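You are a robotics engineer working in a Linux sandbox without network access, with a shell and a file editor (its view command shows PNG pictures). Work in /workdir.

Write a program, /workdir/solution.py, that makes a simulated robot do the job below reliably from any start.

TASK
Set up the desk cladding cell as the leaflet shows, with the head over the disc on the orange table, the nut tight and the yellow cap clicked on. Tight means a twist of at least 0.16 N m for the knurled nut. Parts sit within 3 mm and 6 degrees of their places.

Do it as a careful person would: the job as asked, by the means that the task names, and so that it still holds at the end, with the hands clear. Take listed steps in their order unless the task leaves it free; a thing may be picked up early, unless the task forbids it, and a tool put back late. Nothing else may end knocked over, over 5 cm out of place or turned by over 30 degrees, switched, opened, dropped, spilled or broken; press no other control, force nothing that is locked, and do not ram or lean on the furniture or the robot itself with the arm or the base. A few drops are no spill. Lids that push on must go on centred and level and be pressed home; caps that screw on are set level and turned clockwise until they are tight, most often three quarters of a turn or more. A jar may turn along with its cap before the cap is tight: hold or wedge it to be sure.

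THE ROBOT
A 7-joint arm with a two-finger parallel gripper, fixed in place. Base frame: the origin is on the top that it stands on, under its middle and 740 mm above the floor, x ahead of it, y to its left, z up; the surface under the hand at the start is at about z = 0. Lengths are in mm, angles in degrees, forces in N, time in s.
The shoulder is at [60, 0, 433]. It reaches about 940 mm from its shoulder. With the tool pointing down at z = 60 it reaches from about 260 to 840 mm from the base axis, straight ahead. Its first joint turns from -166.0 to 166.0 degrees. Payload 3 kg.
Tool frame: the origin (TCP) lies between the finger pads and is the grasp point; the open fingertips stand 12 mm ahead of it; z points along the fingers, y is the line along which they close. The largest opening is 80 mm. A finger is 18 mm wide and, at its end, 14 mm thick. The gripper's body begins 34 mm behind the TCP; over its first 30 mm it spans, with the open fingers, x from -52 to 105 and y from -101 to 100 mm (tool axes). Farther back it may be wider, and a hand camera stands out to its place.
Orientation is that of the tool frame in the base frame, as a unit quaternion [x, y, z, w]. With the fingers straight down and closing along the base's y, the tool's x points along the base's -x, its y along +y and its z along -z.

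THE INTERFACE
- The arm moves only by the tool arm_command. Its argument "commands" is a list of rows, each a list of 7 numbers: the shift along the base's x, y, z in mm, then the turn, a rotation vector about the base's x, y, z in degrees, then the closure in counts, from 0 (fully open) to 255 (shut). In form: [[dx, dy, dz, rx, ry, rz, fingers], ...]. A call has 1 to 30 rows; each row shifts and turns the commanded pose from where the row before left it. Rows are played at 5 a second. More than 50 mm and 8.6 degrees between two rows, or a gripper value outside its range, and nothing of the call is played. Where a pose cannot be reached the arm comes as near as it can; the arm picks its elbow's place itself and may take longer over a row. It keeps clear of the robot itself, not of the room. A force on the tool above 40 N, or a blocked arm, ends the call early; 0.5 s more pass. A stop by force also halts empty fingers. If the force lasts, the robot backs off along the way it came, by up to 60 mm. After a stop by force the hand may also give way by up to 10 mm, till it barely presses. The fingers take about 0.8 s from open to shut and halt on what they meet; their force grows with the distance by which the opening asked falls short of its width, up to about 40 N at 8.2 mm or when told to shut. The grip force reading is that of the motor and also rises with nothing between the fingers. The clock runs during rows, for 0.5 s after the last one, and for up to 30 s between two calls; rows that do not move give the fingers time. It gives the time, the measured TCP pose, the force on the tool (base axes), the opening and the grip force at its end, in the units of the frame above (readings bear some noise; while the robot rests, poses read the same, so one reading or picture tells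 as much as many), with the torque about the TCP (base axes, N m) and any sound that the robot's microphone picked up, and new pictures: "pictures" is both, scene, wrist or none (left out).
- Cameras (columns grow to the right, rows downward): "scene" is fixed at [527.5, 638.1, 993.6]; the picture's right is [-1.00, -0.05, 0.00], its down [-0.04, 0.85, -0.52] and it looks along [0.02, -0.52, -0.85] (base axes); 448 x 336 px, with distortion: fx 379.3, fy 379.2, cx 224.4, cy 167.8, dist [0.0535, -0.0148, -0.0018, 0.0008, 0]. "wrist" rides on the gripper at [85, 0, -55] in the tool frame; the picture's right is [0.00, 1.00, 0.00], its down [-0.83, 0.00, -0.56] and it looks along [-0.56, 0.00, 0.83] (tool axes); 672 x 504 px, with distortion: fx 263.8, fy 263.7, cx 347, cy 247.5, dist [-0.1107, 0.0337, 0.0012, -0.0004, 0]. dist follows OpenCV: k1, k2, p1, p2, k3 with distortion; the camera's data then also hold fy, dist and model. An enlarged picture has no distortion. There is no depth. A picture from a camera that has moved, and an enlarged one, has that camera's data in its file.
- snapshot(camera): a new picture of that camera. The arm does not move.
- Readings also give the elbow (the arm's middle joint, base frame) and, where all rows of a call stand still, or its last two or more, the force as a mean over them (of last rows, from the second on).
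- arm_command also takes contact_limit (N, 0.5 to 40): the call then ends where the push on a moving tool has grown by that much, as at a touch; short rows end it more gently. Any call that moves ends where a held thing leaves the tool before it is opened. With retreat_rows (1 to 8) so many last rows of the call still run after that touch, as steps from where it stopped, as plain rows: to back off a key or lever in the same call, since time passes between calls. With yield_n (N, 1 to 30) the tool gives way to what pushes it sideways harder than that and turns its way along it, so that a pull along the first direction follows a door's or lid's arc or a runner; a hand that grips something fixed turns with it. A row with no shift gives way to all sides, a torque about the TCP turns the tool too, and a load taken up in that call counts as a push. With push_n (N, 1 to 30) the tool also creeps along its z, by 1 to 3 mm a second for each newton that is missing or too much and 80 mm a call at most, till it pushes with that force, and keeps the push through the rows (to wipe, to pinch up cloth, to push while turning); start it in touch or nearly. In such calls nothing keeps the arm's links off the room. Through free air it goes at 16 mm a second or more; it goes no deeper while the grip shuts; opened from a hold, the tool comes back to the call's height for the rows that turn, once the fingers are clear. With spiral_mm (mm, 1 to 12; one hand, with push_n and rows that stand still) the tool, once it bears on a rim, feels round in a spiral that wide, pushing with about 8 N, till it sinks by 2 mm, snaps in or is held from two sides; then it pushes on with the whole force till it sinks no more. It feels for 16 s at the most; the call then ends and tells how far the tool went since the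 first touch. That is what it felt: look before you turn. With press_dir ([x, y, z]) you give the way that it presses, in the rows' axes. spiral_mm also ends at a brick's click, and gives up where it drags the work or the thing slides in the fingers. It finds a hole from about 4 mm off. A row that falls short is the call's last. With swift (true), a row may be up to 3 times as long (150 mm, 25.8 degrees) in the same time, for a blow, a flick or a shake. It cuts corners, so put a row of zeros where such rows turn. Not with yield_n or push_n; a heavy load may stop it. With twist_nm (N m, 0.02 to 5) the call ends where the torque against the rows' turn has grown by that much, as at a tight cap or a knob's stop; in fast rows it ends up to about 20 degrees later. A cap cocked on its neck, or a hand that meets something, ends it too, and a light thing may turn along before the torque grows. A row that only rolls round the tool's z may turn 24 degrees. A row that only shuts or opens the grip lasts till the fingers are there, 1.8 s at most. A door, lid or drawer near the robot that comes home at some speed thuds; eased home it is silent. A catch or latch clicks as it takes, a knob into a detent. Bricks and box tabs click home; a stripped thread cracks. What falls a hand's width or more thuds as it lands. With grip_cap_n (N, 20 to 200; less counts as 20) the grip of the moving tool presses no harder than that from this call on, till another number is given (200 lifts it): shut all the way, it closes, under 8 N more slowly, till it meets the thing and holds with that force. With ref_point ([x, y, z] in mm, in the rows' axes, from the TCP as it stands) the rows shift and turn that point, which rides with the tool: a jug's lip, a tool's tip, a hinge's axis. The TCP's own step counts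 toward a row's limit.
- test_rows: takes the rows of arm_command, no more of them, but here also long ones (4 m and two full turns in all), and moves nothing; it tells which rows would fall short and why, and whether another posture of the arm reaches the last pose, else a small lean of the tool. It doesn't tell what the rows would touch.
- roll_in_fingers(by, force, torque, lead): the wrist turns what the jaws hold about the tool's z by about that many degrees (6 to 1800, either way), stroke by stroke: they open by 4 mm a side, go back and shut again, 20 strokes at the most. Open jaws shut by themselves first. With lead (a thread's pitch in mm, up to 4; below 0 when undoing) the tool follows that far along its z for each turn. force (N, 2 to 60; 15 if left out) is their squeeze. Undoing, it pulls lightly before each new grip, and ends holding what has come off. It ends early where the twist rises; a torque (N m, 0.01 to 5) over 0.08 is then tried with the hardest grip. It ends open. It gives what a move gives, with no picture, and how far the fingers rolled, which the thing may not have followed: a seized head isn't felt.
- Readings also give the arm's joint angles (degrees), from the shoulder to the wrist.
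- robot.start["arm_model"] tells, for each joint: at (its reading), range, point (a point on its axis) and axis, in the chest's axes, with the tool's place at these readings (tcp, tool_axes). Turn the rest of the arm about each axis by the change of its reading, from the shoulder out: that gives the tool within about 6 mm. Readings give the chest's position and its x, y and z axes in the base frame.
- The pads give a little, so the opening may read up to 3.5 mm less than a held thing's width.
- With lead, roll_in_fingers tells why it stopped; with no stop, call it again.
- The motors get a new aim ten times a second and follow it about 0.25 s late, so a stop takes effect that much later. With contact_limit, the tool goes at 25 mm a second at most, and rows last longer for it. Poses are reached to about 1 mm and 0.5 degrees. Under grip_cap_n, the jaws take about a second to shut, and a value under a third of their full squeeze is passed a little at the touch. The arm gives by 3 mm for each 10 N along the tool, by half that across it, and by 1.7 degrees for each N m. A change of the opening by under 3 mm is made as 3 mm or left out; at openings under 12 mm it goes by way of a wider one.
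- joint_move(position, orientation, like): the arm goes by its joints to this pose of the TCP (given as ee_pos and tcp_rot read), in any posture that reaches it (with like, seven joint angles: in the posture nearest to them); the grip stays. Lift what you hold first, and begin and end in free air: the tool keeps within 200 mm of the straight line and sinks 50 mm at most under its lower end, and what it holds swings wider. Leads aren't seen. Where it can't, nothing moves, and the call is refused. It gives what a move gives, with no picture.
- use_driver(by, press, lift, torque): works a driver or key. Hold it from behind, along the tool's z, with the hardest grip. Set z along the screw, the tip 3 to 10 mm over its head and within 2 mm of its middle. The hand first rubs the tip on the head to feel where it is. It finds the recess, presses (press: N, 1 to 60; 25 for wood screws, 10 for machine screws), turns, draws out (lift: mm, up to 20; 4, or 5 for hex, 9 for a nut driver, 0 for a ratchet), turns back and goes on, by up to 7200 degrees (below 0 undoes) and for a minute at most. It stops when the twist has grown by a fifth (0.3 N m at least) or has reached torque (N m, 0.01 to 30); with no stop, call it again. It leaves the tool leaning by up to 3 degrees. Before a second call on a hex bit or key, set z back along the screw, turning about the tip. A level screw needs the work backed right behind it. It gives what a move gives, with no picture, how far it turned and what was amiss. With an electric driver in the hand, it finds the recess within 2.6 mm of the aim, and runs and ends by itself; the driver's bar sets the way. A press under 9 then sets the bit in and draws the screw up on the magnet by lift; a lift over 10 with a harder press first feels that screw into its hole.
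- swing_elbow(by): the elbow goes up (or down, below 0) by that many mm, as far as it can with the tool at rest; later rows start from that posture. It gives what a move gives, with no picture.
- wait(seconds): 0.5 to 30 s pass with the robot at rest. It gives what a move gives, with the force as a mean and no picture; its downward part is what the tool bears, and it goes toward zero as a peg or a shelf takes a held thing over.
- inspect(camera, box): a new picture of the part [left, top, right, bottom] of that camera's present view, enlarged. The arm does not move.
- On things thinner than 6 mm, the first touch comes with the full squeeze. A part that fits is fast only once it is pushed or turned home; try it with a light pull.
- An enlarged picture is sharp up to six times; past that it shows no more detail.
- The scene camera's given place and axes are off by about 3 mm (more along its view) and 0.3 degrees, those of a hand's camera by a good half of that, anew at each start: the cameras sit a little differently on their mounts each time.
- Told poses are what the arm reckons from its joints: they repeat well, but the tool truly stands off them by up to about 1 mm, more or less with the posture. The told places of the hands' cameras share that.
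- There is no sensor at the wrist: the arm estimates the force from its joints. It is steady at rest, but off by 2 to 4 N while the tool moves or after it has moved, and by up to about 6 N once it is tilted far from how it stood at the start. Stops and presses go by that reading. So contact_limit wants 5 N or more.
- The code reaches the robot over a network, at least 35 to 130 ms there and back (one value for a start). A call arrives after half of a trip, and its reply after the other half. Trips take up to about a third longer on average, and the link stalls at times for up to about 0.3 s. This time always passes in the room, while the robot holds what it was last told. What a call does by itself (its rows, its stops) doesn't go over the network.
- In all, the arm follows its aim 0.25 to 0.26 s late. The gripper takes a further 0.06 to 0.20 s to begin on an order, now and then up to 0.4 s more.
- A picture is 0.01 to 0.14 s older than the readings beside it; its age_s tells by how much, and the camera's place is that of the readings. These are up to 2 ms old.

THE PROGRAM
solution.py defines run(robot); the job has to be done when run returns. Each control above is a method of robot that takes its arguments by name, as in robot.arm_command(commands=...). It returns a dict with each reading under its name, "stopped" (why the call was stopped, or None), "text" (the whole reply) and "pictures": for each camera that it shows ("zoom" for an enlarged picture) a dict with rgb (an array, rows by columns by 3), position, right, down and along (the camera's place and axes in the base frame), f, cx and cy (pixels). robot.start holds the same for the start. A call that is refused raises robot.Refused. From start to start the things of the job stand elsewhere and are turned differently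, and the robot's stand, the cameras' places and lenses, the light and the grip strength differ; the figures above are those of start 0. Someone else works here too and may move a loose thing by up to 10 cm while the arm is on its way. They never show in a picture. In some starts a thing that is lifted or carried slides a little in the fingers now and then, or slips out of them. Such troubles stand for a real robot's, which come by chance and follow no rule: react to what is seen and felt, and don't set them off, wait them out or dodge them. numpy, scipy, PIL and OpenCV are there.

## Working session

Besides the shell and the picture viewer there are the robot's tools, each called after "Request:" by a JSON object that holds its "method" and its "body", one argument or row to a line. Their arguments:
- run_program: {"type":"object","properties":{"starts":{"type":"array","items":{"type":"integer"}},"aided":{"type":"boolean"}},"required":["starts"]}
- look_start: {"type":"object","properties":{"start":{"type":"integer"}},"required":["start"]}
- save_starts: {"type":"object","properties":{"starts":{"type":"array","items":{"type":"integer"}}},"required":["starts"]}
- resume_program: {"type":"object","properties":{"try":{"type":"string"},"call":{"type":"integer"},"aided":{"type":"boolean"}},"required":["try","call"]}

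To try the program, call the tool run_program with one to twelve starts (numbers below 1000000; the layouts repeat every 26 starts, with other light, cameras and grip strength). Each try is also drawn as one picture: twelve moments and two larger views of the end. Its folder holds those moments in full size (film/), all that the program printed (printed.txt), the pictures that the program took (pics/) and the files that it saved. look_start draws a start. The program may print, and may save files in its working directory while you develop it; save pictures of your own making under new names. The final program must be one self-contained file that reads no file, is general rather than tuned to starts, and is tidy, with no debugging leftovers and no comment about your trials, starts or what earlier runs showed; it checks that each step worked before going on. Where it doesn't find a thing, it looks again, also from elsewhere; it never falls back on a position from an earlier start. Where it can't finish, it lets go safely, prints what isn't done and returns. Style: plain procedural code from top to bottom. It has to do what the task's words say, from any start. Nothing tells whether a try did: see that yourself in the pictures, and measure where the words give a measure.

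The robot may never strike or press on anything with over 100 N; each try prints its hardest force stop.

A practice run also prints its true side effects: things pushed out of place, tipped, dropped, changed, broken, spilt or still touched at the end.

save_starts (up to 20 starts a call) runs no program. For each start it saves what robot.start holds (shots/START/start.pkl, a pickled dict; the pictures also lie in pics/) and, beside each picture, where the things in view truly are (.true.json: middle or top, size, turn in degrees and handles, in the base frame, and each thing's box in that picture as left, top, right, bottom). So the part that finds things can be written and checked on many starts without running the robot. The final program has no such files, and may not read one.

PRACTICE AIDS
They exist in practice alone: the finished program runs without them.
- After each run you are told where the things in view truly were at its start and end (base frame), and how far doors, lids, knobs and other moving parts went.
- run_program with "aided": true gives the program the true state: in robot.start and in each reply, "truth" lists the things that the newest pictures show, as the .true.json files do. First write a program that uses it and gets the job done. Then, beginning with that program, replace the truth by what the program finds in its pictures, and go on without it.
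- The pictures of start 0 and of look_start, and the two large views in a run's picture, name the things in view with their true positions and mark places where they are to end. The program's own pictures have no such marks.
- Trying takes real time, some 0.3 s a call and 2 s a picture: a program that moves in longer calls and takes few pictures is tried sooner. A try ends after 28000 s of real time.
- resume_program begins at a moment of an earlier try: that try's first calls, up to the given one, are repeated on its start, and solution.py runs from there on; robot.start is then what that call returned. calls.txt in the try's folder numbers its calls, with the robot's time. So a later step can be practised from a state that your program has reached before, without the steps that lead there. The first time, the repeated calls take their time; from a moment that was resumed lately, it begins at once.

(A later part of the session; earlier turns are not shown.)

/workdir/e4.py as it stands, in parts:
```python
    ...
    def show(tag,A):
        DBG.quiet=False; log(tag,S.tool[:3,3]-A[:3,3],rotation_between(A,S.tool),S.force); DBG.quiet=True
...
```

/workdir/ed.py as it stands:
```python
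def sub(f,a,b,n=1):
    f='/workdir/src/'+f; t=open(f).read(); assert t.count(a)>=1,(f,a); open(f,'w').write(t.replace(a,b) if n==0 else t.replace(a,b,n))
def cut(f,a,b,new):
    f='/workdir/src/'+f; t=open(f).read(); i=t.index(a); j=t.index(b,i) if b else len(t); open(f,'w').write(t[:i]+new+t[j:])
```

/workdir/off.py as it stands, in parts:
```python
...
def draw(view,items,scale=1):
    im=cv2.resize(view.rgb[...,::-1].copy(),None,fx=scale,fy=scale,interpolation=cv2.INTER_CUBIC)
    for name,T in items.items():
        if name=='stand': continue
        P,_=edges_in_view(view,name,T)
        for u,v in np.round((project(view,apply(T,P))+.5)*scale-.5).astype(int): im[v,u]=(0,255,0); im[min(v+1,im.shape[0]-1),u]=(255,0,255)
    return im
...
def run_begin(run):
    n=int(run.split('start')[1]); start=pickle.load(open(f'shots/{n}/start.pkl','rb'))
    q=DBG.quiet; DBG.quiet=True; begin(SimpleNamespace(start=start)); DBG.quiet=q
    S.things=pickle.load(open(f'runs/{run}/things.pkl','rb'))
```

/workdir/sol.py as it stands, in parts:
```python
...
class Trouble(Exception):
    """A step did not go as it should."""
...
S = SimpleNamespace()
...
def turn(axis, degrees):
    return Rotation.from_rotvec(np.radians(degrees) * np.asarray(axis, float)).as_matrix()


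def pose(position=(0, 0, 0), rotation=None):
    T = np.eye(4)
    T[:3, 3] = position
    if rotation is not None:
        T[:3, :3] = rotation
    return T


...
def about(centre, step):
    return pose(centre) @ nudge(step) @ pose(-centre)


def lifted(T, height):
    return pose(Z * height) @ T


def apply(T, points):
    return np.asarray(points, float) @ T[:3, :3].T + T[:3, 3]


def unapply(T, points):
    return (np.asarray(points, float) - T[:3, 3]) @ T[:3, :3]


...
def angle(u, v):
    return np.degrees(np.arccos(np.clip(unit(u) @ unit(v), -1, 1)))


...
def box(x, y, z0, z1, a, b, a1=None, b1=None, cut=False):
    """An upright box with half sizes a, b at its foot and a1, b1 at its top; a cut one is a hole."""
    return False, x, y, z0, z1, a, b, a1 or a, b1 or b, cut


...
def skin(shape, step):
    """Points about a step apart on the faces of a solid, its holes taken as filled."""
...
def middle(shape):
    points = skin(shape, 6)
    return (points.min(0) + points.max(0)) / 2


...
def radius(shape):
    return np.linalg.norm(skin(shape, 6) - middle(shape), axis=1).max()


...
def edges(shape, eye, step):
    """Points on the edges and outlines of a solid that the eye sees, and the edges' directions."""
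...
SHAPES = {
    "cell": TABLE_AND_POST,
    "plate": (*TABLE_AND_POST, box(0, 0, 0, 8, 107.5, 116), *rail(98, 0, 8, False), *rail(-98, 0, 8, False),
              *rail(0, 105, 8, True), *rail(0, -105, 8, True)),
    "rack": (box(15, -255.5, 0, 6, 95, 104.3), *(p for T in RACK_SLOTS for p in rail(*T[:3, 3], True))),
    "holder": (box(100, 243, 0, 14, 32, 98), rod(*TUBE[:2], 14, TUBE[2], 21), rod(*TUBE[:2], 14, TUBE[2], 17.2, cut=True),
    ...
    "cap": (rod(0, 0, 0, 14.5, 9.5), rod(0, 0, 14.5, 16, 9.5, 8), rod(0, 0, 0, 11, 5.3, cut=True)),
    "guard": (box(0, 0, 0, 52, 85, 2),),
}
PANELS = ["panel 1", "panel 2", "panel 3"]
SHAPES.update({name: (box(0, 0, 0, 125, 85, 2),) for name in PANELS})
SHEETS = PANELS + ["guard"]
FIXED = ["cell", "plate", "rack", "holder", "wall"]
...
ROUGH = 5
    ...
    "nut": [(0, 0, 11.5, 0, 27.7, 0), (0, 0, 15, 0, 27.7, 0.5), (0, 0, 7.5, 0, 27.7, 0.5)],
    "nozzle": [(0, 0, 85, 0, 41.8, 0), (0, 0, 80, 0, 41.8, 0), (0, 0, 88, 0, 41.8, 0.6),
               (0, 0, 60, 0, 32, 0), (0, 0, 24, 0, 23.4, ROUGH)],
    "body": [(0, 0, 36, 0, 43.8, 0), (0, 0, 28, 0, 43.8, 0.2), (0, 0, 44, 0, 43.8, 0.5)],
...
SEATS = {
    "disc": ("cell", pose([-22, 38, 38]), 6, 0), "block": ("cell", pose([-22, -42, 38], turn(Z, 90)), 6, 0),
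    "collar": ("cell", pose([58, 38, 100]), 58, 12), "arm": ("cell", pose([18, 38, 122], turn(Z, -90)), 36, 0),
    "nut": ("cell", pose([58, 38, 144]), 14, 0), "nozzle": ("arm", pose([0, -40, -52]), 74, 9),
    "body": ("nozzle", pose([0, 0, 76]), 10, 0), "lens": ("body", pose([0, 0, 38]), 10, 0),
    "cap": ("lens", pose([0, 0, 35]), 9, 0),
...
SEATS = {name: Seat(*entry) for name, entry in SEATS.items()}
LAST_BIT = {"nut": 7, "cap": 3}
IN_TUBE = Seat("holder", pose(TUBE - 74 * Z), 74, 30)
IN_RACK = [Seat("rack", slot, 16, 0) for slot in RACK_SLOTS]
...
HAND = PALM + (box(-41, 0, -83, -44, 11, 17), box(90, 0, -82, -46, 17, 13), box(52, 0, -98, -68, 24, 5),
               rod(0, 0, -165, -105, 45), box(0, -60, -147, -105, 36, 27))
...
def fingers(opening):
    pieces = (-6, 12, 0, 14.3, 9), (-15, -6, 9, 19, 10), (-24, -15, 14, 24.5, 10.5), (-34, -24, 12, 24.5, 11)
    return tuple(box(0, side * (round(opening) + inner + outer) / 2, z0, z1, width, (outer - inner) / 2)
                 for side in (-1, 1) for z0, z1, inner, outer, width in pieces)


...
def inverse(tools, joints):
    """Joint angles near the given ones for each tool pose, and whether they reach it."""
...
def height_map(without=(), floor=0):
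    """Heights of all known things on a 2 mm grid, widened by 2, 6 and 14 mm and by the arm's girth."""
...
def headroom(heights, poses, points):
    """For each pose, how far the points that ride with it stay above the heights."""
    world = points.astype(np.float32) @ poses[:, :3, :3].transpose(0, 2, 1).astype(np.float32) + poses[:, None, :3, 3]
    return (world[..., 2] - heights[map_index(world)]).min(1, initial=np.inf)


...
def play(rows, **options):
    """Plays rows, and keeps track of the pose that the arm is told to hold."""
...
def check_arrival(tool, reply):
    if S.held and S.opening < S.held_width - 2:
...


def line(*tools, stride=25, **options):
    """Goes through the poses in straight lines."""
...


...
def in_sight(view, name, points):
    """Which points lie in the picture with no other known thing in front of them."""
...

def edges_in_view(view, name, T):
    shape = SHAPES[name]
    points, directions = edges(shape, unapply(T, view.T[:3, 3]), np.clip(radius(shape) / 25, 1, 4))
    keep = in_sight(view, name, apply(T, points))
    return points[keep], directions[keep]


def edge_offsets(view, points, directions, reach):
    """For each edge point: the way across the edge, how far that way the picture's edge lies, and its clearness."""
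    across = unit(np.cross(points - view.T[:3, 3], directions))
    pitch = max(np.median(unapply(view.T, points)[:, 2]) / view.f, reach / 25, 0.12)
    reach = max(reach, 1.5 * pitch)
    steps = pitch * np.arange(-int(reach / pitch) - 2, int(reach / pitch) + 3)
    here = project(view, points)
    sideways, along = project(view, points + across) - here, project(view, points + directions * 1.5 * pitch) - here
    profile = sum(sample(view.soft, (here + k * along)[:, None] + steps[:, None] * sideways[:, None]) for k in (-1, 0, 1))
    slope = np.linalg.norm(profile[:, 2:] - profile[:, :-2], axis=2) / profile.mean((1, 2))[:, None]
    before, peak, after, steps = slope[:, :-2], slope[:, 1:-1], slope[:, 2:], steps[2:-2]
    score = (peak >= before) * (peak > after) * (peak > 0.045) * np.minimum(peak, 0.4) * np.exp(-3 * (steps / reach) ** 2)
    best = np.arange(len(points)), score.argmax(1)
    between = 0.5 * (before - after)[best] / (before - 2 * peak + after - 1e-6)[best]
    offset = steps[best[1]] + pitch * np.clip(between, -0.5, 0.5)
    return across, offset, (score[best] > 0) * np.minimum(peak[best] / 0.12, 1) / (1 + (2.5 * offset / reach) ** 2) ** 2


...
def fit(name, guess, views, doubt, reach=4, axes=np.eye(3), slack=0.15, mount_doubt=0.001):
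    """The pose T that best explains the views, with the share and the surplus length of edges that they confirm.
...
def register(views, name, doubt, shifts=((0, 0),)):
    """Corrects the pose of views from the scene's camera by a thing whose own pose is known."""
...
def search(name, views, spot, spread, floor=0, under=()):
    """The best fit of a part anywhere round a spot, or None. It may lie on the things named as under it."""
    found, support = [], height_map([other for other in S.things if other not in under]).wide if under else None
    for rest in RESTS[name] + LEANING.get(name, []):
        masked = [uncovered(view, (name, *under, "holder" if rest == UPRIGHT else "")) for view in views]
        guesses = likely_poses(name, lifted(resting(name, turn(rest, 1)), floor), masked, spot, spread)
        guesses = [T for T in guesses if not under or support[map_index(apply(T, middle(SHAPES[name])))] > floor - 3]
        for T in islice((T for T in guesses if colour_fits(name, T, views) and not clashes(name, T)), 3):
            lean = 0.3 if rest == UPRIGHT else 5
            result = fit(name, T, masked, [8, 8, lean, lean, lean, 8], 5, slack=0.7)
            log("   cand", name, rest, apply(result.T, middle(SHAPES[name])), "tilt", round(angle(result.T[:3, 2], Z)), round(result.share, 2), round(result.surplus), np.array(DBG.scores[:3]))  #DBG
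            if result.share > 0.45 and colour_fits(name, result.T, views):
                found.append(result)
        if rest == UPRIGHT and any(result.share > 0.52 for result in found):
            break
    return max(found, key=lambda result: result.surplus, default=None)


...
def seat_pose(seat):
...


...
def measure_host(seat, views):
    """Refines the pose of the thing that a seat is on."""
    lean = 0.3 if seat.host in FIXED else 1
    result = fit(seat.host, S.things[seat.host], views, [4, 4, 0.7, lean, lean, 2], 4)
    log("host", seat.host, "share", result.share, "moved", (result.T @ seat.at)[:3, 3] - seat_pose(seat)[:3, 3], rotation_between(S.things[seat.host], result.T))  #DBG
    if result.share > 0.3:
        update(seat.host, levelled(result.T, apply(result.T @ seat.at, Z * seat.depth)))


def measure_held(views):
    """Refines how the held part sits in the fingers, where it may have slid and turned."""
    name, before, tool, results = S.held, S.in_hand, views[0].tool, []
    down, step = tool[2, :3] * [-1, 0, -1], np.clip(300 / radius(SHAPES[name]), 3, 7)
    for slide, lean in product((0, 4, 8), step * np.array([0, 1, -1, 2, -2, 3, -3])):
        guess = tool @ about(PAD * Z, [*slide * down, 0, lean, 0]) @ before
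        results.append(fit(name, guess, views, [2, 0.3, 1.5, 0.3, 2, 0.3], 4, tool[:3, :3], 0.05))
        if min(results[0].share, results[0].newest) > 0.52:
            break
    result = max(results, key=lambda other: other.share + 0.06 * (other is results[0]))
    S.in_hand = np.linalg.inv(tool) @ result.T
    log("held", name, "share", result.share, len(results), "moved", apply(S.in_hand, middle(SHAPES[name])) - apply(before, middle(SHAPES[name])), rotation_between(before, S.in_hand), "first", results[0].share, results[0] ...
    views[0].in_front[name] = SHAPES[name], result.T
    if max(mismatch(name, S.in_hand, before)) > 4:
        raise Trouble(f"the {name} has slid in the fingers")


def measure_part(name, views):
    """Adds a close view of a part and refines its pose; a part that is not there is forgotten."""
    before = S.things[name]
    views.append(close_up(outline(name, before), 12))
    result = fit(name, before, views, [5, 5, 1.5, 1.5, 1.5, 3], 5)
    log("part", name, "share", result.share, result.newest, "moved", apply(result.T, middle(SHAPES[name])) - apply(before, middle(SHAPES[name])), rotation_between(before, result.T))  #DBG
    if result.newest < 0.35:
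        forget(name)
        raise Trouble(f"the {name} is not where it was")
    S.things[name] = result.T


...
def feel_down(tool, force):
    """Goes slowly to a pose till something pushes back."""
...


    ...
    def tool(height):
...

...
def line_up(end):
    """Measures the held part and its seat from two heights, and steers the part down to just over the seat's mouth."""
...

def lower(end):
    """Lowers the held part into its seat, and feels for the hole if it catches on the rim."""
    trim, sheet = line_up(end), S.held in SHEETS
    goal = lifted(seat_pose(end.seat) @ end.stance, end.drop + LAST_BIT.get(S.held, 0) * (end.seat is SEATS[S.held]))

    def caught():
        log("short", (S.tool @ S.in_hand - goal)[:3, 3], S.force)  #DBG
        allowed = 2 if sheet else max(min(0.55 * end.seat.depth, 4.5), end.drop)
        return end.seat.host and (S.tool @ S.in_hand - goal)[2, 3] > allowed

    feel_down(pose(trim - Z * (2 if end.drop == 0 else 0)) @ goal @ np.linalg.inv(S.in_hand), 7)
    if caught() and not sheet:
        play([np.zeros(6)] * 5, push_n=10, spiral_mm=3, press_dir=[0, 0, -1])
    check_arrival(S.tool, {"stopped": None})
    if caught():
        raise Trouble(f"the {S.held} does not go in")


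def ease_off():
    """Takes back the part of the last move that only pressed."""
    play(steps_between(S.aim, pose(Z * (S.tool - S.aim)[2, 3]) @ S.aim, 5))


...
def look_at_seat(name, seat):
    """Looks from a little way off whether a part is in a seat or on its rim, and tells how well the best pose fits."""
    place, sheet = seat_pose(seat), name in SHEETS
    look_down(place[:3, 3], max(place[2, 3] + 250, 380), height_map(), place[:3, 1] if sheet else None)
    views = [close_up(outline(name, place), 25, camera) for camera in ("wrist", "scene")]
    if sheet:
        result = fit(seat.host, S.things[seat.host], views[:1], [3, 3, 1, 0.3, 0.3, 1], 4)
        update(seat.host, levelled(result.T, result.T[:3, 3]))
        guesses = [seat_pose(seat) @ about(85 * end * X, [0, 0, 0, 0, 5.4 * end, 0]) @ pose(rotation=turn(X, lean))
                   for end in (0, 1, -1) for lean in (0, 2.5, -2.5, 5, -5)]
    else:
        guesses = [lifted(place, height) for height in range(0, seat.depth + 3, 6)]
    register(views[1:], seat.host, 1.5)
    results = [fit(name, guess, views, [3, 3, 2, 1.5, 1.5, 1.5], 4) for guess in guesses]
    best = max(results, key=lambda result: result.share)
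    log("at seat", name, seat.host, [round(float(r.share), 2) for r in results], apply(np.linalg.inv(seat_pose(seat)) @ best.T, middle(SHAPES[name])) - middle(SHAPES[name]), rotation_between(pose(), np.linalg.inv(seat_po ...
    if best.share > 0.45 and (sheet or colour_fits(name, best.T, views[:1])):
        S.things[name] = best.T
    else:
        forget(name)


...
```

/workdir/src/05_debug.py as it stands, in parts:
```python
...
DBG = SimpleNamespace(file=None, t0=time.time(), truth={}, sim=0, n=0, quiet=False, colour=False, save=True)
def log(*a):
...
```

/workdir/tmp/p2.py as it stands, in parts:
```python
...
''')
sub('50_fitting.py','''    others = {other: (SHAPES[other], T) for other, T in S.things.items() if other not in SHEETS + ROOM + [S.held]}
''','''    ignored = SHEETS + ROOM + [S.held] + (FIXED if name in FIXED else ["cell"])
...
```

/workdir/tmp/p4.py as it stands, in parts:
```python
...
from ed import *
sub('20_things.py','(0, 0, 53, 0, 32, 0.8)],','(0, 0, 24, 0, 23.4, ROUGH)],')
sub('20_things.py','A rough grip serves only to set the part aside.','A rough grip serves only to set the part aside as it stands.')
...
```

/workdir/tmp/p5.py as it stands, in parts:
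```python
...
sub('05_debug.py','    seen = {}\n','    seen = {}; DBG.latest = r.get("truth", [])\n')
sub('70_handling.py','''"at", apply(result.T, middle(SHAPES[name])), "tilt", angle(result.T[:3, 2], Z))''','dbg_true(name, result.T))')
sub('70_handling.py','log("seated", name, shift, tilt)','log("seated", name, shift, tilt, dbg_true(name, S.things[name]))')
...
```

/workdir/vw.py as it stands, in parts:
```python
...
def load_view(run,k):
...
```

View /workdir/tmp/m.png

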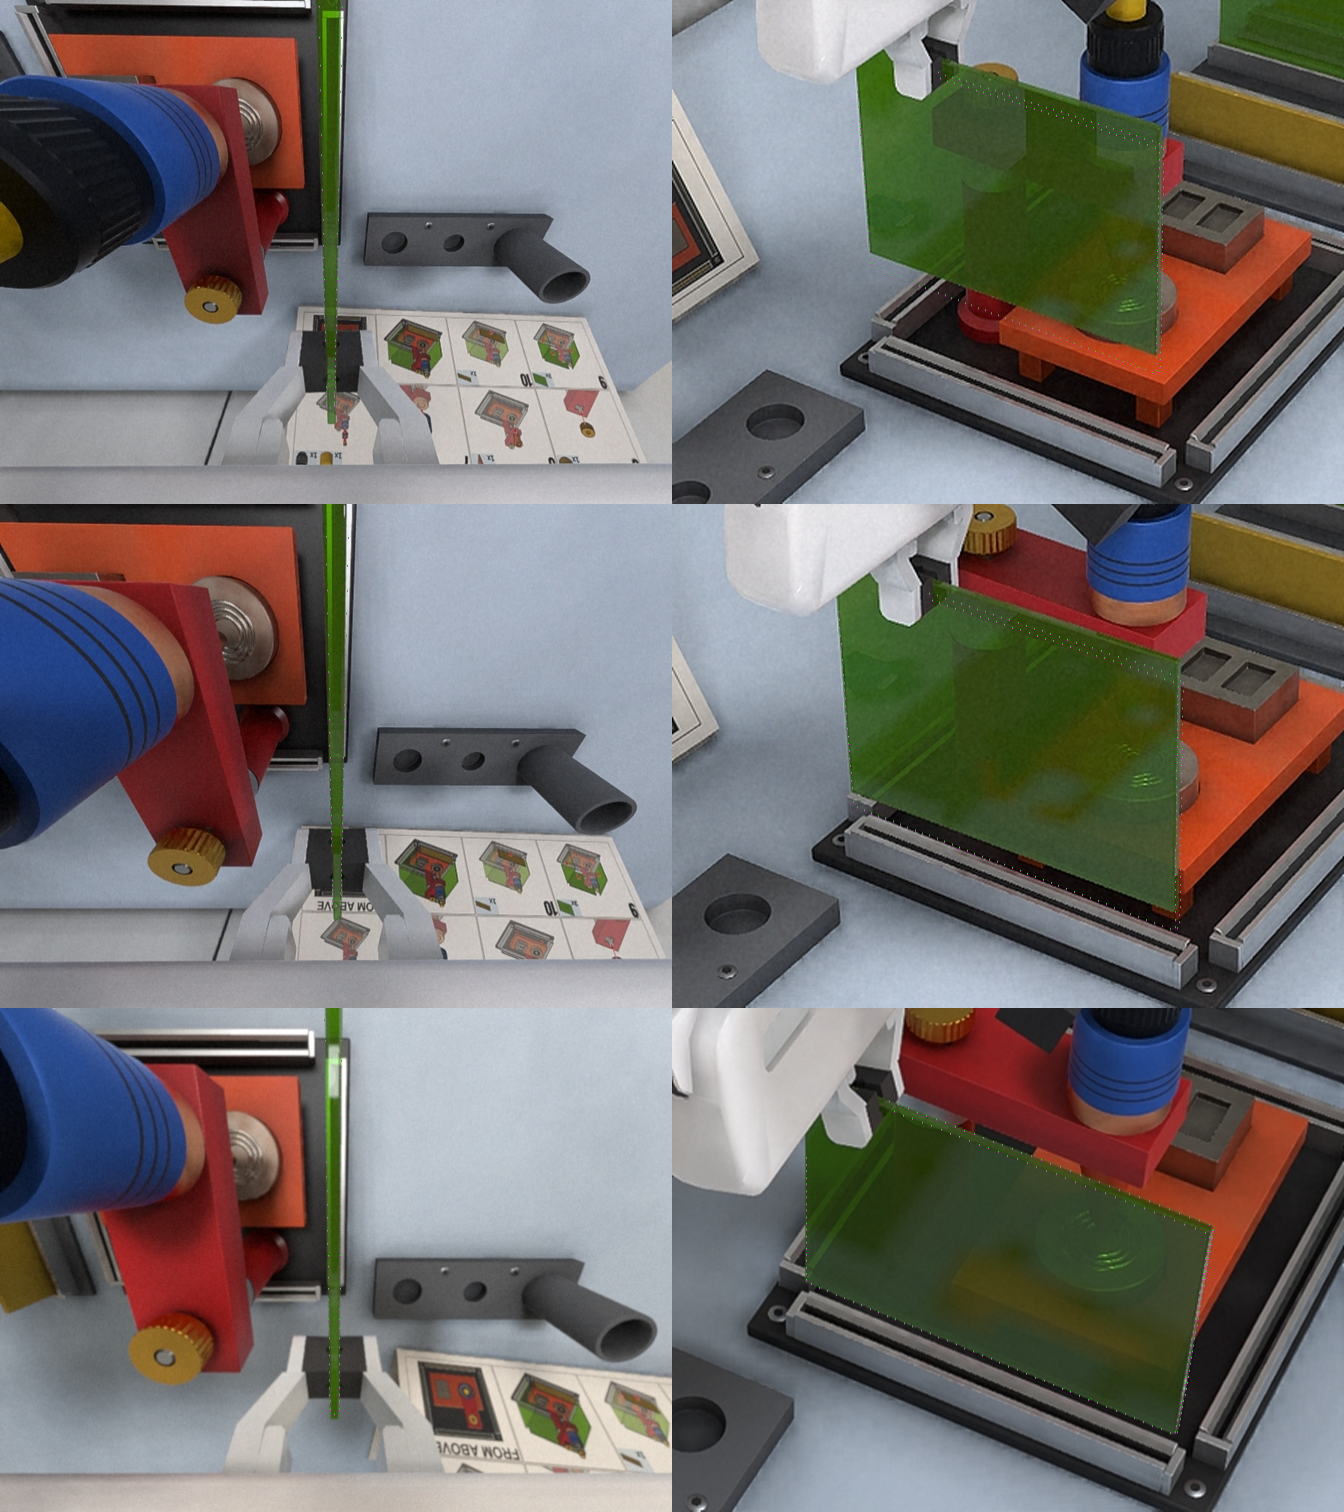

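```bash
cd /workdir && cat > t20.py <<'EOF'
from vw import *
import re
def cases(pat,names='panel|guard'):
    for f in sorted(glob.glob(f'runs/{pat}/log.txt')):
        run=f.split('/')[1]; views=[]; host=None
        for l in open(f):
            m=re.search(r'\bview (\d+)',l)
            if m: views.append(int(m[1])); host=None
            m=re.search(r'\] host (\w+)',l)
            if m: host=m[1]
            m=re.search(r'held ('+names+r').*? moved \[(.*?)\].*TRUE-EST \[(.*?)\] tilt (\d+)',l)
            if m: yield run,views[-2],host,np.array(m[2].split(),float),np.array(m[3].split(),float),int(m[4])
def setup(run,k,host,moved,diff):
    run_begin(run); a=load_view(run,k+1); w=load_view(run,k); name=S.held; mid=middle(SHAPES[name])
    true=apply(w.tool,apply(S.in_hand,mid)+moved)+diff
    if host:
        seat=next(s for s in [SEATS[name]]+IN_RACK[1:]+[IN_TUBE] if s.host==host)
        measure_host(seat,[w]); register([a],host,1.5)
    return w,a,name,mid,true
if __name__=='__main__':
  DBG.quiet=True
  for run,k,host,moved,diff,tilt in cases('017_*'):
    w,a,name,mid,true=setup(run,k,host,moved,diff); T0=w.tool@S.in_hand; T0=pose(true-apply(T0,mid))@T0; out=[]
    if abs(angle(T0[:3,2],Z)-tilt)>2: continue
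    old=SHAPES[name]
    for th in 2,1.9,1.8,1.7:
        SHAPES[name]=(box(0,0,0,old[0][4],85,th),)
        r=fit(name,T0,[w],[2,.3,3,.3,.5,.3],4,w.tool[:3,:3],.05); out.append(f"{(apply(r.T,mid)-true)[2]:5.1f} {r.share:.2f}")
    SHAPES[name]=old
    r=fit(name,T0,[a],[2,.3,3,.3,2,.3],4,w.tool[:3,:3],.05)
    print(run[4:],k,name,' | '.join(out),'  scene',T0[:3,:3].T@(apply(r.T,mid)-true),round(r.share,2))
EOF
python3 t20.py; grep -h -A12 '"green' shots/0/pics/000_scene.true.json | tr -d '\n ' | cut -c1-300
```

```text
start0 85 panel 1   0.2 0.67 |   0.3 0.73 |   0.5 0.73 |   0.7 0.66   scene [ 0.37 -0.01  0.45] 0.69
start0 87 panel 1   0.2 0.60 |   0.3 0.60 |   0.3 0.59 |   0.3 0.56   scene [ 0.91 -0.03  0.59] 0.67
start0 89 panel 1   0.7 0.64 |   0.8 0.62 |   0.9 0.61 |   1.0 0.61   scene [ 0.74 -0.03  0.82] 0.71
start0 91 panel 1  -0.5 0.68 |   0.0 0.71 |   0.2 0.64 |   0.3 0.61   scene [ 0.55  0.03 -0.54] 0.73
start0 97 panel 2  -2.4 0.60 |  -1.8 0.61 |  -0.7 0.62 |   0.5 0.60   scene [ 0.4  -0.08  2.78] 0.63
start0 99 panel 2  -2.8 0.61 |  -1.3 0.63 |  -0.9 0.67 |  -0.3 0.65   scene [-0.09 -0.05  1.81] 0.62
start0 105 guard   0.5 0.74 |   0.6 0.70 |   0.5 0.69 |   0.5 0.61   scene [ 1.14 -0.01  0.89] 0.72
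start0 107 guard  -0.4 0.79 |   0.6 0.76 |   1.4 0.72 |   1.5 0.68   scene [ 1.06  0.   -0.16] 0.79
start0 113 panel 3  -1.1 0.72 |  -0.3 0.78 |   0.4 0.76 |   0.8 0.69   scene [ 0.01 -0.05  1.88] 0.87
start0 115 panel 3   0.1 0.61 |  -0.6 0.75 |  -0.1 0.77 |   0.7 0.73   scene [0.39 0.05 0.21] 0.77
start0 121 guard   0.7 0.73 |   0.8 0.67 |   0.8 0.69 |   0.8 0.66   scene [-0.34  0.03  0.62] 0.85
start0 123 guard  -0.5 0.68 |  -0.4 0.73 |  -0.2 0.73 |   1.4 0.69   scene [-0.13 -0.01 -0.73] 0.84
start0 127 guard  -0.5 0.71 |  -0.3 0.74 |   0.1 0.72 |   1.9 0.69   scene [-0.18  0.02  0.6 ] 0.77
start5 103 panel 1  -1.5 0.61 |  -1.3 0.71 |  -0.9 0.51 |  -0.6 0.50   scene [ 0.92  0.05 -0.48] 0.5
start5 105 panel 1  -0.5 0.66 |  -0.3 0.70 |  -0.1 0.67 |  -0.0 0.59   scene [ 1.42 -0.01  0.6 ] 0.59
start8 122 panel 1  -0.9 0.55 |  -0.7 0.59 |   0.5 0.61 |  -0.1 0.59   scene [1.93 0.09 1.81] 0.56
start8 124 panel 1  -1.3 0.60 |  -0.5 0.62 |  -0.3 0.63 |  -0.3 0.59   scene [1.87 0.06 1.58] 0.61
start8 126 panel 1  -0.8 0.58 |  -0.5 0.60 |  -0.2 0.60 |   0.1 0.54   scene [1.7  0.12 1.4 ] 0.59
start8 128 panel 1  -1.8 0.54 |  -0.9 0.57 |  -0.7 0.58 |  -0.6 0.55   scene [1.32 0.09 0.3 ] 0.47
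start8 132 panel 1  -1.0 0.47 |  -0.8 0.50 |  -0.7 0.51 |  -0.5 0.56   scene [ 1.07  0.04 -0.1 ] 0.64
start8 134 panel 1  -0.0 0.58 |  -1.0 0.59 |  -0.3 0.60 |   0.1 0.60   scene [ 1.07  0.08 -0.92] 0.63
start8 140 panel 1  -1.6 0.56 |  -0.2 0.61 |   0.4 0.64 |   0.9 0.64   scene [2.19 0.1  1.31] 0.57
start8 142 panel 1  -1.3 0.61 |  -0.1 0.64 |   0.8 0.64 |   1.4 0.60   scene [0.63 0.08 1.94] 0.6
start8 144 panel 1  -1.9 0.58 |  -0.7 0.63 |   0.2 0.64 |   1.0 0.63   scene [2.08 0.12 2.36] 0.57
start8 146 panel 1  -1.5 0.62 |  -0.4 0.62 |   0.4 0.64 |   1.2 0.62   scene [1.16 0.11 1.88] 0.61
start8 148 panel 1  -1.5 0.61 |  -0.9 0.64 |  -0.4 0.63 |   0.2 0.60   scene [1.83 0.11 2.1 ] 0.55
start8 150 panel 1  -1.1 0.63 |  -0.3 0.66 |   0.5 0.65 |   1.0 0.61   scene [0.61 0.08 2.17] 0.62
start8 152 panel 1  -1.6 0.61 |  -0.7 0.66 |   0.6 0.66 |   1.1 0.62   scene [1.63 0.04 1.26] 0.56
start8 154 panel 1  -1.4 0.56 |  -1.2 0.62 |  -0.9 0.62 |  -0.5 0.64   scene [ 1.38  0.05 -0.34] 0.7
start8 160 panel 1  -0.1 0.65 |   0.3 0.72 |   0.5 0.75 |   0.5 0.59   scene [-2.08 -0.07 -0.62] 0.3
start8 162 panel 1   0.7 0.49 |   0.5 0.69 |   0.7 0.65 |   0.7 0.61   scene [-2.33 -0.05 -2.2 ] 0.4
start8 164 panel 1   0.2 0.61 |   0.3 0.63 |   0.3 0.61 |   0.3 0.58   scene [-2.48 -0.1   0.87] 0.31
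start8 166 panel 1  -0.5 0.50 |  -0.3 0.57 |  -0.5 0.54 |  -0.5 0.57   scene [-2.21 -0.08 -0.04] 0.31
start8 168 panel 1  -0.8 0.57 |  -0.7 0.66 |  -0.7 0.61 |  -0.6 0.59   scene [-2.5  -0.15  2.33] 0.52
start8 170 panel 1  -0.7 0.59 |  -0.6 0.54 |  -0.6 0.47 |  -0.8 0.55   scene [-2.37 -0.12  1.98] 0.53
start8 172 panel 1  -0.4 0.57 |  -0.4 0.57 |  -0.3 0.58 |  -0.2 0.55   scene [-1.39 -0.1   0.25] 0.53
start8 174 panel 1  -0.7 0.64 |  -0.6 0.66 |  -0.7 0.60 |  -0.6 0.60   scene [-0.63 -0.04 -0.67] 0.73
{"time_s":0.0,"things":[{"name":"workpiecedisc","centre":[571.0,160.0,9.0],"size":[56.0,56.0,18.0],"yaw":64.0,"tilt":0,"foot_top_z":[0.0,18.0],"box":[208,198,228,218]},{"name":"smalldieblock","centre":[788.0,310.0,12.0],"size":[44.0,56.0,24.0],"yaw":57.0,"tilt":0,"foot_top_z":[0.0,24.0],"box":[118,2
```

```bash
cd /workdir && cat > e1.py <<'EOF'
from ed import *
sub('20_things.py','"guard": (box(0, 0, 0, 52, 85, 2),)','"guard": (box(0, 0, 0, 52, 85, 1.88),)')
sub('20_things.py','(box(0, 0, 0, 125, 85, 2),)','(box(0, 0, 0, 125, 85, 1.88),)')
sub('20_things.py','''(0, 0, 88, 0, 41.8, 0.6),
               (0, 0, 60, 0, 32, 0), (0, 0, 24, 0, 23.4, ROUGH)],''','''(0, 0, 88, 0, 41.8, 0.6), (0, 0, 60, 0, 32, 0)],''')
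cut('50_fitting.py','def edges_in_view','def edge_offsets','''def edges_in_view(view, name, T):
    """The edges of a thing that a view should show. Of a sheet only the outline counts."""
    shape, eye = SHAPES[name], unapply(T, view.T[:3, 3])
    points, directions = edges(shape, eye, np.clip(radius(shape) / 25, 1, 4))
    keep = in_sight(view, name, apply(T, points))
    if name in SHEETS:
        outward = points - middle(shape)
        on_face = np.abs(outward) > skin(shape, 6).max(0) - middle(shape) - 0.01
        keep &= (on_face & (outward * (eye - points) > 0)).sum(1) < 2
    return points[keep], directions[keep]


''')
sub('70_handling.py','''    lean = 0.3 if seat.host in FIXED else 1
    result = fit(seat.host, S.things[seat.host], views, [4, 4, 0.7, lean, lean, 2], 4)
''','''    guess, lean = S.things[seat.host], 1
    if seat.host in FIXED:
        guess, lean = lifted(guess, -guess[2, 3]), 0.3
    result = fit(seat.host, guess, views, [4, 4, 0.7, lean, lean, 2], 4)
''')
sub('70_handling.py','product((0, 4, 8), step','product((0, 4, 8, -4), step')
sub('70_handling.py','''    result = fit(name, before, views, [5, 5, 1.5, 1.5, 1.5, 3], 5)
''','''    result = fit(name, before, views, [5, 5, 1.5, 1.5, 1.5, 3], 5)
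    if result.newest < 0.45:
        results = [fit(name, lifted(before, rise), views[-1:], [10, 10, 5, 3, 3, 8], 12) for rise in (0, 6, -6)]
        result = max(result, *results, key=lambda other: other.newest)
''')
sub('50_fitting.py','''            result = fit(name, T, masked, [8, 8, lean, lean, lean, 8], 5, slack=0.7)
''','''            result = fit(name, T, masked, [8, 8, lean if len(views) > 1 else 0.3, lean, lean, 8], 5, slack=0.7)
''')
cut('70_handling.py','def lower(end)','def ease_off','''def corner_first(end, trim):
    """Dips one lower corner of a sheet into its slot, slides it to the slot's end, and lets the other corner in."""
    ground, points, ways = height_map(), np.concatenate([skin(HAND, 7), skin(fingers(S.opening), 3)]), []
    for tilt, side in product((5, 3.5, 2), (1, -1)):
        stages = (-4, 2.5 + 1.5 * tilt, tilt), (-4, 0, tilt), (3.5, 0, tilt), (3.5, max(-6, end.drop - end.seat.depth), 0)
        stands = np.array([pose([side * along, 0, end.seat.depth + rise], turn(Y, side * lean)) for along, rise, lean in stages])
        tools = pose(trim) @ seat_pose(end.seat) @ stands @ end.stance @ np.linalg.inv(S.in_hand)
        if inverse(tools, np.tile(S.joints, (len(tools), 1)))[1].all():
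            ways.append((min(headroom(ground.tight, tools, points).min(), 3) + tilt / 3
                         + np.clip(headroom(ground.wide, tools, points).min(), 0, 8) / 20, tools))
    log("   corner", [round(float(way[0]), 1) for way in ways])  #DBG
    if ways:
        tools = max(ways, key=lambda way: way[0])[1]
        line(tools[0], stride=8)
        for first, last in zip(tools, tools[1:]):
            feel_down(last @ np.linalg.inv(first) @ S.aim, 8)


def lower(end):
    """Lowers the held part into its seat, and feels for the hole if it catches on the rim."""
    trim, sheet = line_up(end), S.held in SHEETS
    goal = lifted(seat_pose(end.seat) @ end.stance, end.drop + LAST_BIT.get(S.held, 0) * (end.seat is SEATS[S.held]))

    def caught():
        log("short", (S.tool @ S.in_hand - goal)[:3, 3], S.force)  #DBG
        allowed = 0.56 * (end.seat.depth - end.drop) if sheet else max(min(0.55 * end.seat.depth, 4.5), end.drop)
        return end.seat.host and (S.tool @ S.in_hand - goal)[2, 3] > allowed

    if sheet:
        corner_first(end, trim)
    feel_down(pose(trim - Z * (2 if end.drop == 0 else 0)) @ goal @ np.linalg.inv(S.in_hand), 7)
    if not sheet and caught():
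        play([np.zeros(6)] * 5, push_n=10, spiral_mm=3, press_dir=[0, 0, -1])
    check_arrival(S.tool, {"stopped": None})
    if caught():
        raise Trouble(f"the {S.held} does not go in")


''')
cut('70_handling.py','''    if sheet:
        result = fit(seat.host, S.things[seat.host], views[:1]''','''    log("at seat"''','''    if sheet:
        measure_host(seat, views[:1])
        ends = [np.eye(4)] + [pose(side * shift * X) @ about(-85 * side * X, [0, 0, 0, 0, -5.4 * side, 0])
                              for side in (1, -1) for shift in (3, 8, 13)]
        guesses = [seat_pose(seat) @ end @ pose(rotation=turn(X, lean)) for end in ends for lean in (0, 2.5, -2.5, 5, -5)]
    else:
        guesses = [lifted(place, height) for height in range(0, seat.depth + 3, 6)]
    register(views[1:], seat.host, 1.5)
    results = []
    for guess in guesses:
        results.append(fit(name, guess, views, [3, 3, 2, 1.5, 1.5, 1.5], 4))
        if sheet and results[0].share > 0.68:
            break
    best = max(results, key=lambda result: result.share)
''')
EOF
python3 e1.py && python3 build.py && cat > t21.py <<'EOF'
from t20 import *
import sol
DBG.quiet=True
for run,k,host,moved,diff,tilt in cases('017_*'):
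    w,a,name,mid,true=setup(run,k,host,moved,diff); t=time.time()
    try: measure_held([w,a]); tr=''
    except Trouble: tr='slid'
    T=w.tool@S.in_hand; r=fit(name,T,[w,a],[.1]*6,1.5)
    print(run[4:],k,name,'old',diff,'new',(true-apply(T,mid)).round(1),round(r.share,2),round(r.newest,2),tilt,round(angle(T[:3,2],Z),1),tr,round(time.time()-t,1))
EOF
python3 t21.py
```

```text
start0 85 panel 1 old [-0.4  0.2 -0.3] new [-0.4  0.2 -0.4] 0.77 0.82 0 0.0  0.2
start0 87 panel 1 old [-0.6 -0.4 -0.3] new [-0.5 -0.5 -0. ] 0.7 0.79 0 0.5  0.2
start0 89 panel 1 old [-0.4  0.9 -0.2] new [-0.4  0.8 -0.4] 0.74 0.85 1 0.6  0.2
start0 91 panel 1 old [-0.7 -0.1 -0. ] new [-0.6 -0.2 -0.3] 0.82 0.9 0 0.5  0.2
start0 97 panel 2 old [-0.8  1.2 -0.6] new [-1.8  0.2 -0.3] 0.62 0.57 0 0.7  0.3
start0 99 panel 2 old [-0.2  1.1 -0.8] new [-0.5  0.7 -0.9] 0.6 0.59 0 0.4  0.3
start0 105 guard old [-0.7  1.4 -0.1] new [-0.5  1.1 -0.2] 0.81 0.92 0 0.5  0.2
start0 107 guard old [-0.8  0.9  0.6] new [-0.7  0.7  0.3] 0.81 0.94 0 0.0  0.2
start0 113 panel 3 old [ 1.8 -0.8 -0.9] new [ 0.6  0.3 -1.2] 0.85 0.9 0 0.4  0.2
start0 115 panel 3 old [-0.   0.9 -0.5] new [-0.1  1.  -0.4] 0.8 0.83 0 0.0  0.2
start0 121 guard old [0.3 0.6 0.9] new [0.3 0.5 0.7] 0.78 0.92 1 1.0  0.2
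start0 123 guard old [ 0.4 -0.2  0.4] new [ 0.  -0.7  0.1] 0.82 0.92 0 0.1  0.2
start0 125 guard old [0.4 0.2 1.2] new [-0.7 -1.  -2.2] 0.83 0.93 4 4.3 slid 3.4
start0 127 guard old [0.3 0.3 0.6] new [ 0.  -0.1 -0. ] 0.77 0.87 1 0.5  0.2
start5 101 panel 1 old [-1.1 -0.4  5. ] new [-1.2 -0.5  4.8] 0.8 0.85 5 4.8 slid 3.4
start5 103 panel 1 old [-1.1 -0.4  4.9] new [-1.6 -0.4  5.2] 0.78 0.79 0 0.1  0.2
start5 105 panel 1 old [-1.7 -0.1  4.1] new [-1.4 -0.2  4.1] 0.76 0.83 0 0.2  0.3
start8 120 panel 1 old [ 1.5 -0.3 -2.1] new [ 0.2  1.  -3. ] 0.67 0.68 4 4.3 slid 3.7
start8 122 panel 1 old [ 1.7 -1.2 -1.6] new [ 1.5 -1.1 -1.5] 0.6 0.72 0 0.2  0.3
start8 124 panel 1 old [ 2.3 -1.7 -1.3] new [ 1.9 -1.3 -1.6] 0.64 0.72 0 0.1  0.3
start8 126 panel 1 old [ 1.5 -1.2 -1.3] new [ 1.3 -1.1 -1.4] 0.66 0.77 0 0.4  0.2
start8 128 panel 1 old [ 1.3 -0.3 -1.6] new [ 1.1 -0.2 -1.8] 0.66 0.81 0 0.1  0.2
start8 130 panel 1 old [ 1.6 -0.9 -1.4] new [ 1.5 -0.6  0.6] 0.72 0.8 4 3.8 slid 3.4
start8 132 panel 1 old [ 0.7 -1.2 -0.1] new [ 1.  -1.2  1. ] 0.62 0.74 0 0.6  0.1
start8 134 panel 1 old [ 0.9 -0.5  0.9] new [ 1.1 -0.8  0.3] 0.65 0.78 0 0.3  0.2
start8 140 panel 1 old [ 1.9 -1.6  1.8] new [ 1.5 -1.1 -1.8] 0.64 0.74 1 0.7  2.9
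start8 142 panel 1 old [ 1.9 -2.2  1.9] new [ 1.  -1.4  1.7] 0.59 0.55 1 0.1  0.2
start8 144 panel 1 old [ 2.4 -1.7  3.2] new [ 2. -1. -2.] 0.65 0.76 1 0.8 slid 3.7
start8 146 panel 1 old [ 1.8 -1.7  3.5] new [ 1.2 -1.2  3.5] 0.58 0.57 0 0.1  0.1
start8 148 panel 1 old [ 1.9 -1.6  3.2] new [ 1.5 -1.  -1.6] 0.62 0.7 0 0.5 slid 2.2
start8 150 panel 1 old [ 1.6 -1.1  3.5] new [ 1.1 -0.7  3.3] 0.6 0.55 0 0.1  0.2
start8 152 panel 1 old [ 1.8 -0.9  0.9] new [ 1.9 -1.1  0.7] 0.68 0.78 0 0.4  0.1
start8 154 panel 1 old [ 1.5 -0.3  1.1] new [ 1.8 -0.6  0.9] 0.74 0.84 1 0.5  0.2
start8 160 panel 1 old [ 0.3 -0.   1.5] new [ 1.1 -0.4 -2.8] 0.65 0.65 0 0.2 slid 3.0
start8 162 panel 1 old [ 2.1 -1.3  2.8] new [ 2.1 -1.3  2.9] 0.64 0.63 0 0.1  0.3
start8 164 panel 1 old [ 2.2 -1.5  5.7] new [ 2.  -1.  -2.9] 0.64 0.66 0 0.4 slid 3.6
start8 166 panel 1 old [ 2.5 -1.3  6.9] new [ 2.5 -1.3  6.9] 0.64 0.67 0 0.1  0.2
start8 168 panel 1 old [ 2.6 -2.   6. ] new [ 2.4 -1.8  6. ] 0.47 0.42 0 0.2  3.5
start8 170 panel 1 old [ 2.4 -1.2  7.1] new [ 2.3 -1.2  7.2] 0.64 0.67 0 0.1  0.2
start8 172 panel 1 old [ 2.  -0.4  5.6] new [ 2.  -0.2  0.7] 0.8 0.82 0 0.4 slid 3.4
start8 174 panel 1 old [ 0.8 -0.   6. ] new [ 1.  -0.2  5.7] 0.58 0.52 0 0.3  0.2
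```

```bash
cd /workdir && cat > t22.py <<'EOF'
from t20 import *
ims=[]
for run,k in ('017_start5',105),('017_start8',170):
    run_begin(run); a=load_view(run,k+1); w=load_view(run,k); T0=a.T
    measure_host(SEATS['panel 1'],[w]); register([a],'plate',1.5)
    ims.append(draw(a,{'plate':S.things['plate']},2)); 
    a.T=T0; register([a],'plate',3,product((-6,-3,0,3,6),repeat=2)); register([a],'plate',3)
cv2.imwrite('tmp/m.png',np.vstack([i[300:] for i in ims]))
EOF
python3 t22.py
```

```text
[0s 0r] host plate share 0.63 moved [-0.14 -0.26 -0.93] [-0.12 -0.07 -0.02]
[0s 1r] register plate 0.54 [-0.87 -0.29 -1.5 ] [103]
[0s 7r] register plate 0.7 [-2.15  2.59  0.33] [40, -122, -90, -146, -102, 49, 45, -58, -55, 15, -7, 107, 122, 92, -103, 152, 273, -130, -66, -182, -19, -1, -19, -51, -133]
[0s 7r] register plate 0.7 [-0.09  0.01 -0.49] [274]
[0s 7r] host plate share 0.71 moved [-0.1  -0.1  -0.56] [-0.22  0.11  0.09]
[0s 8r] register plate 0.56 [-0.18 -0.2   1.3 ] [90]
[0s 12r] register plate 0.64 [ 1.46 -1.37  5.55] [-145, -58, -3, -107, 28, -184, -154, -125, 157, -22, -131, -155, 95, 157, -103, 0, -17, -5, -58, -136, -28, 9, -218, -82, -66]
[0s 12r] register plate 0.65 [-0.02  0.15  1.53] [168]
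```

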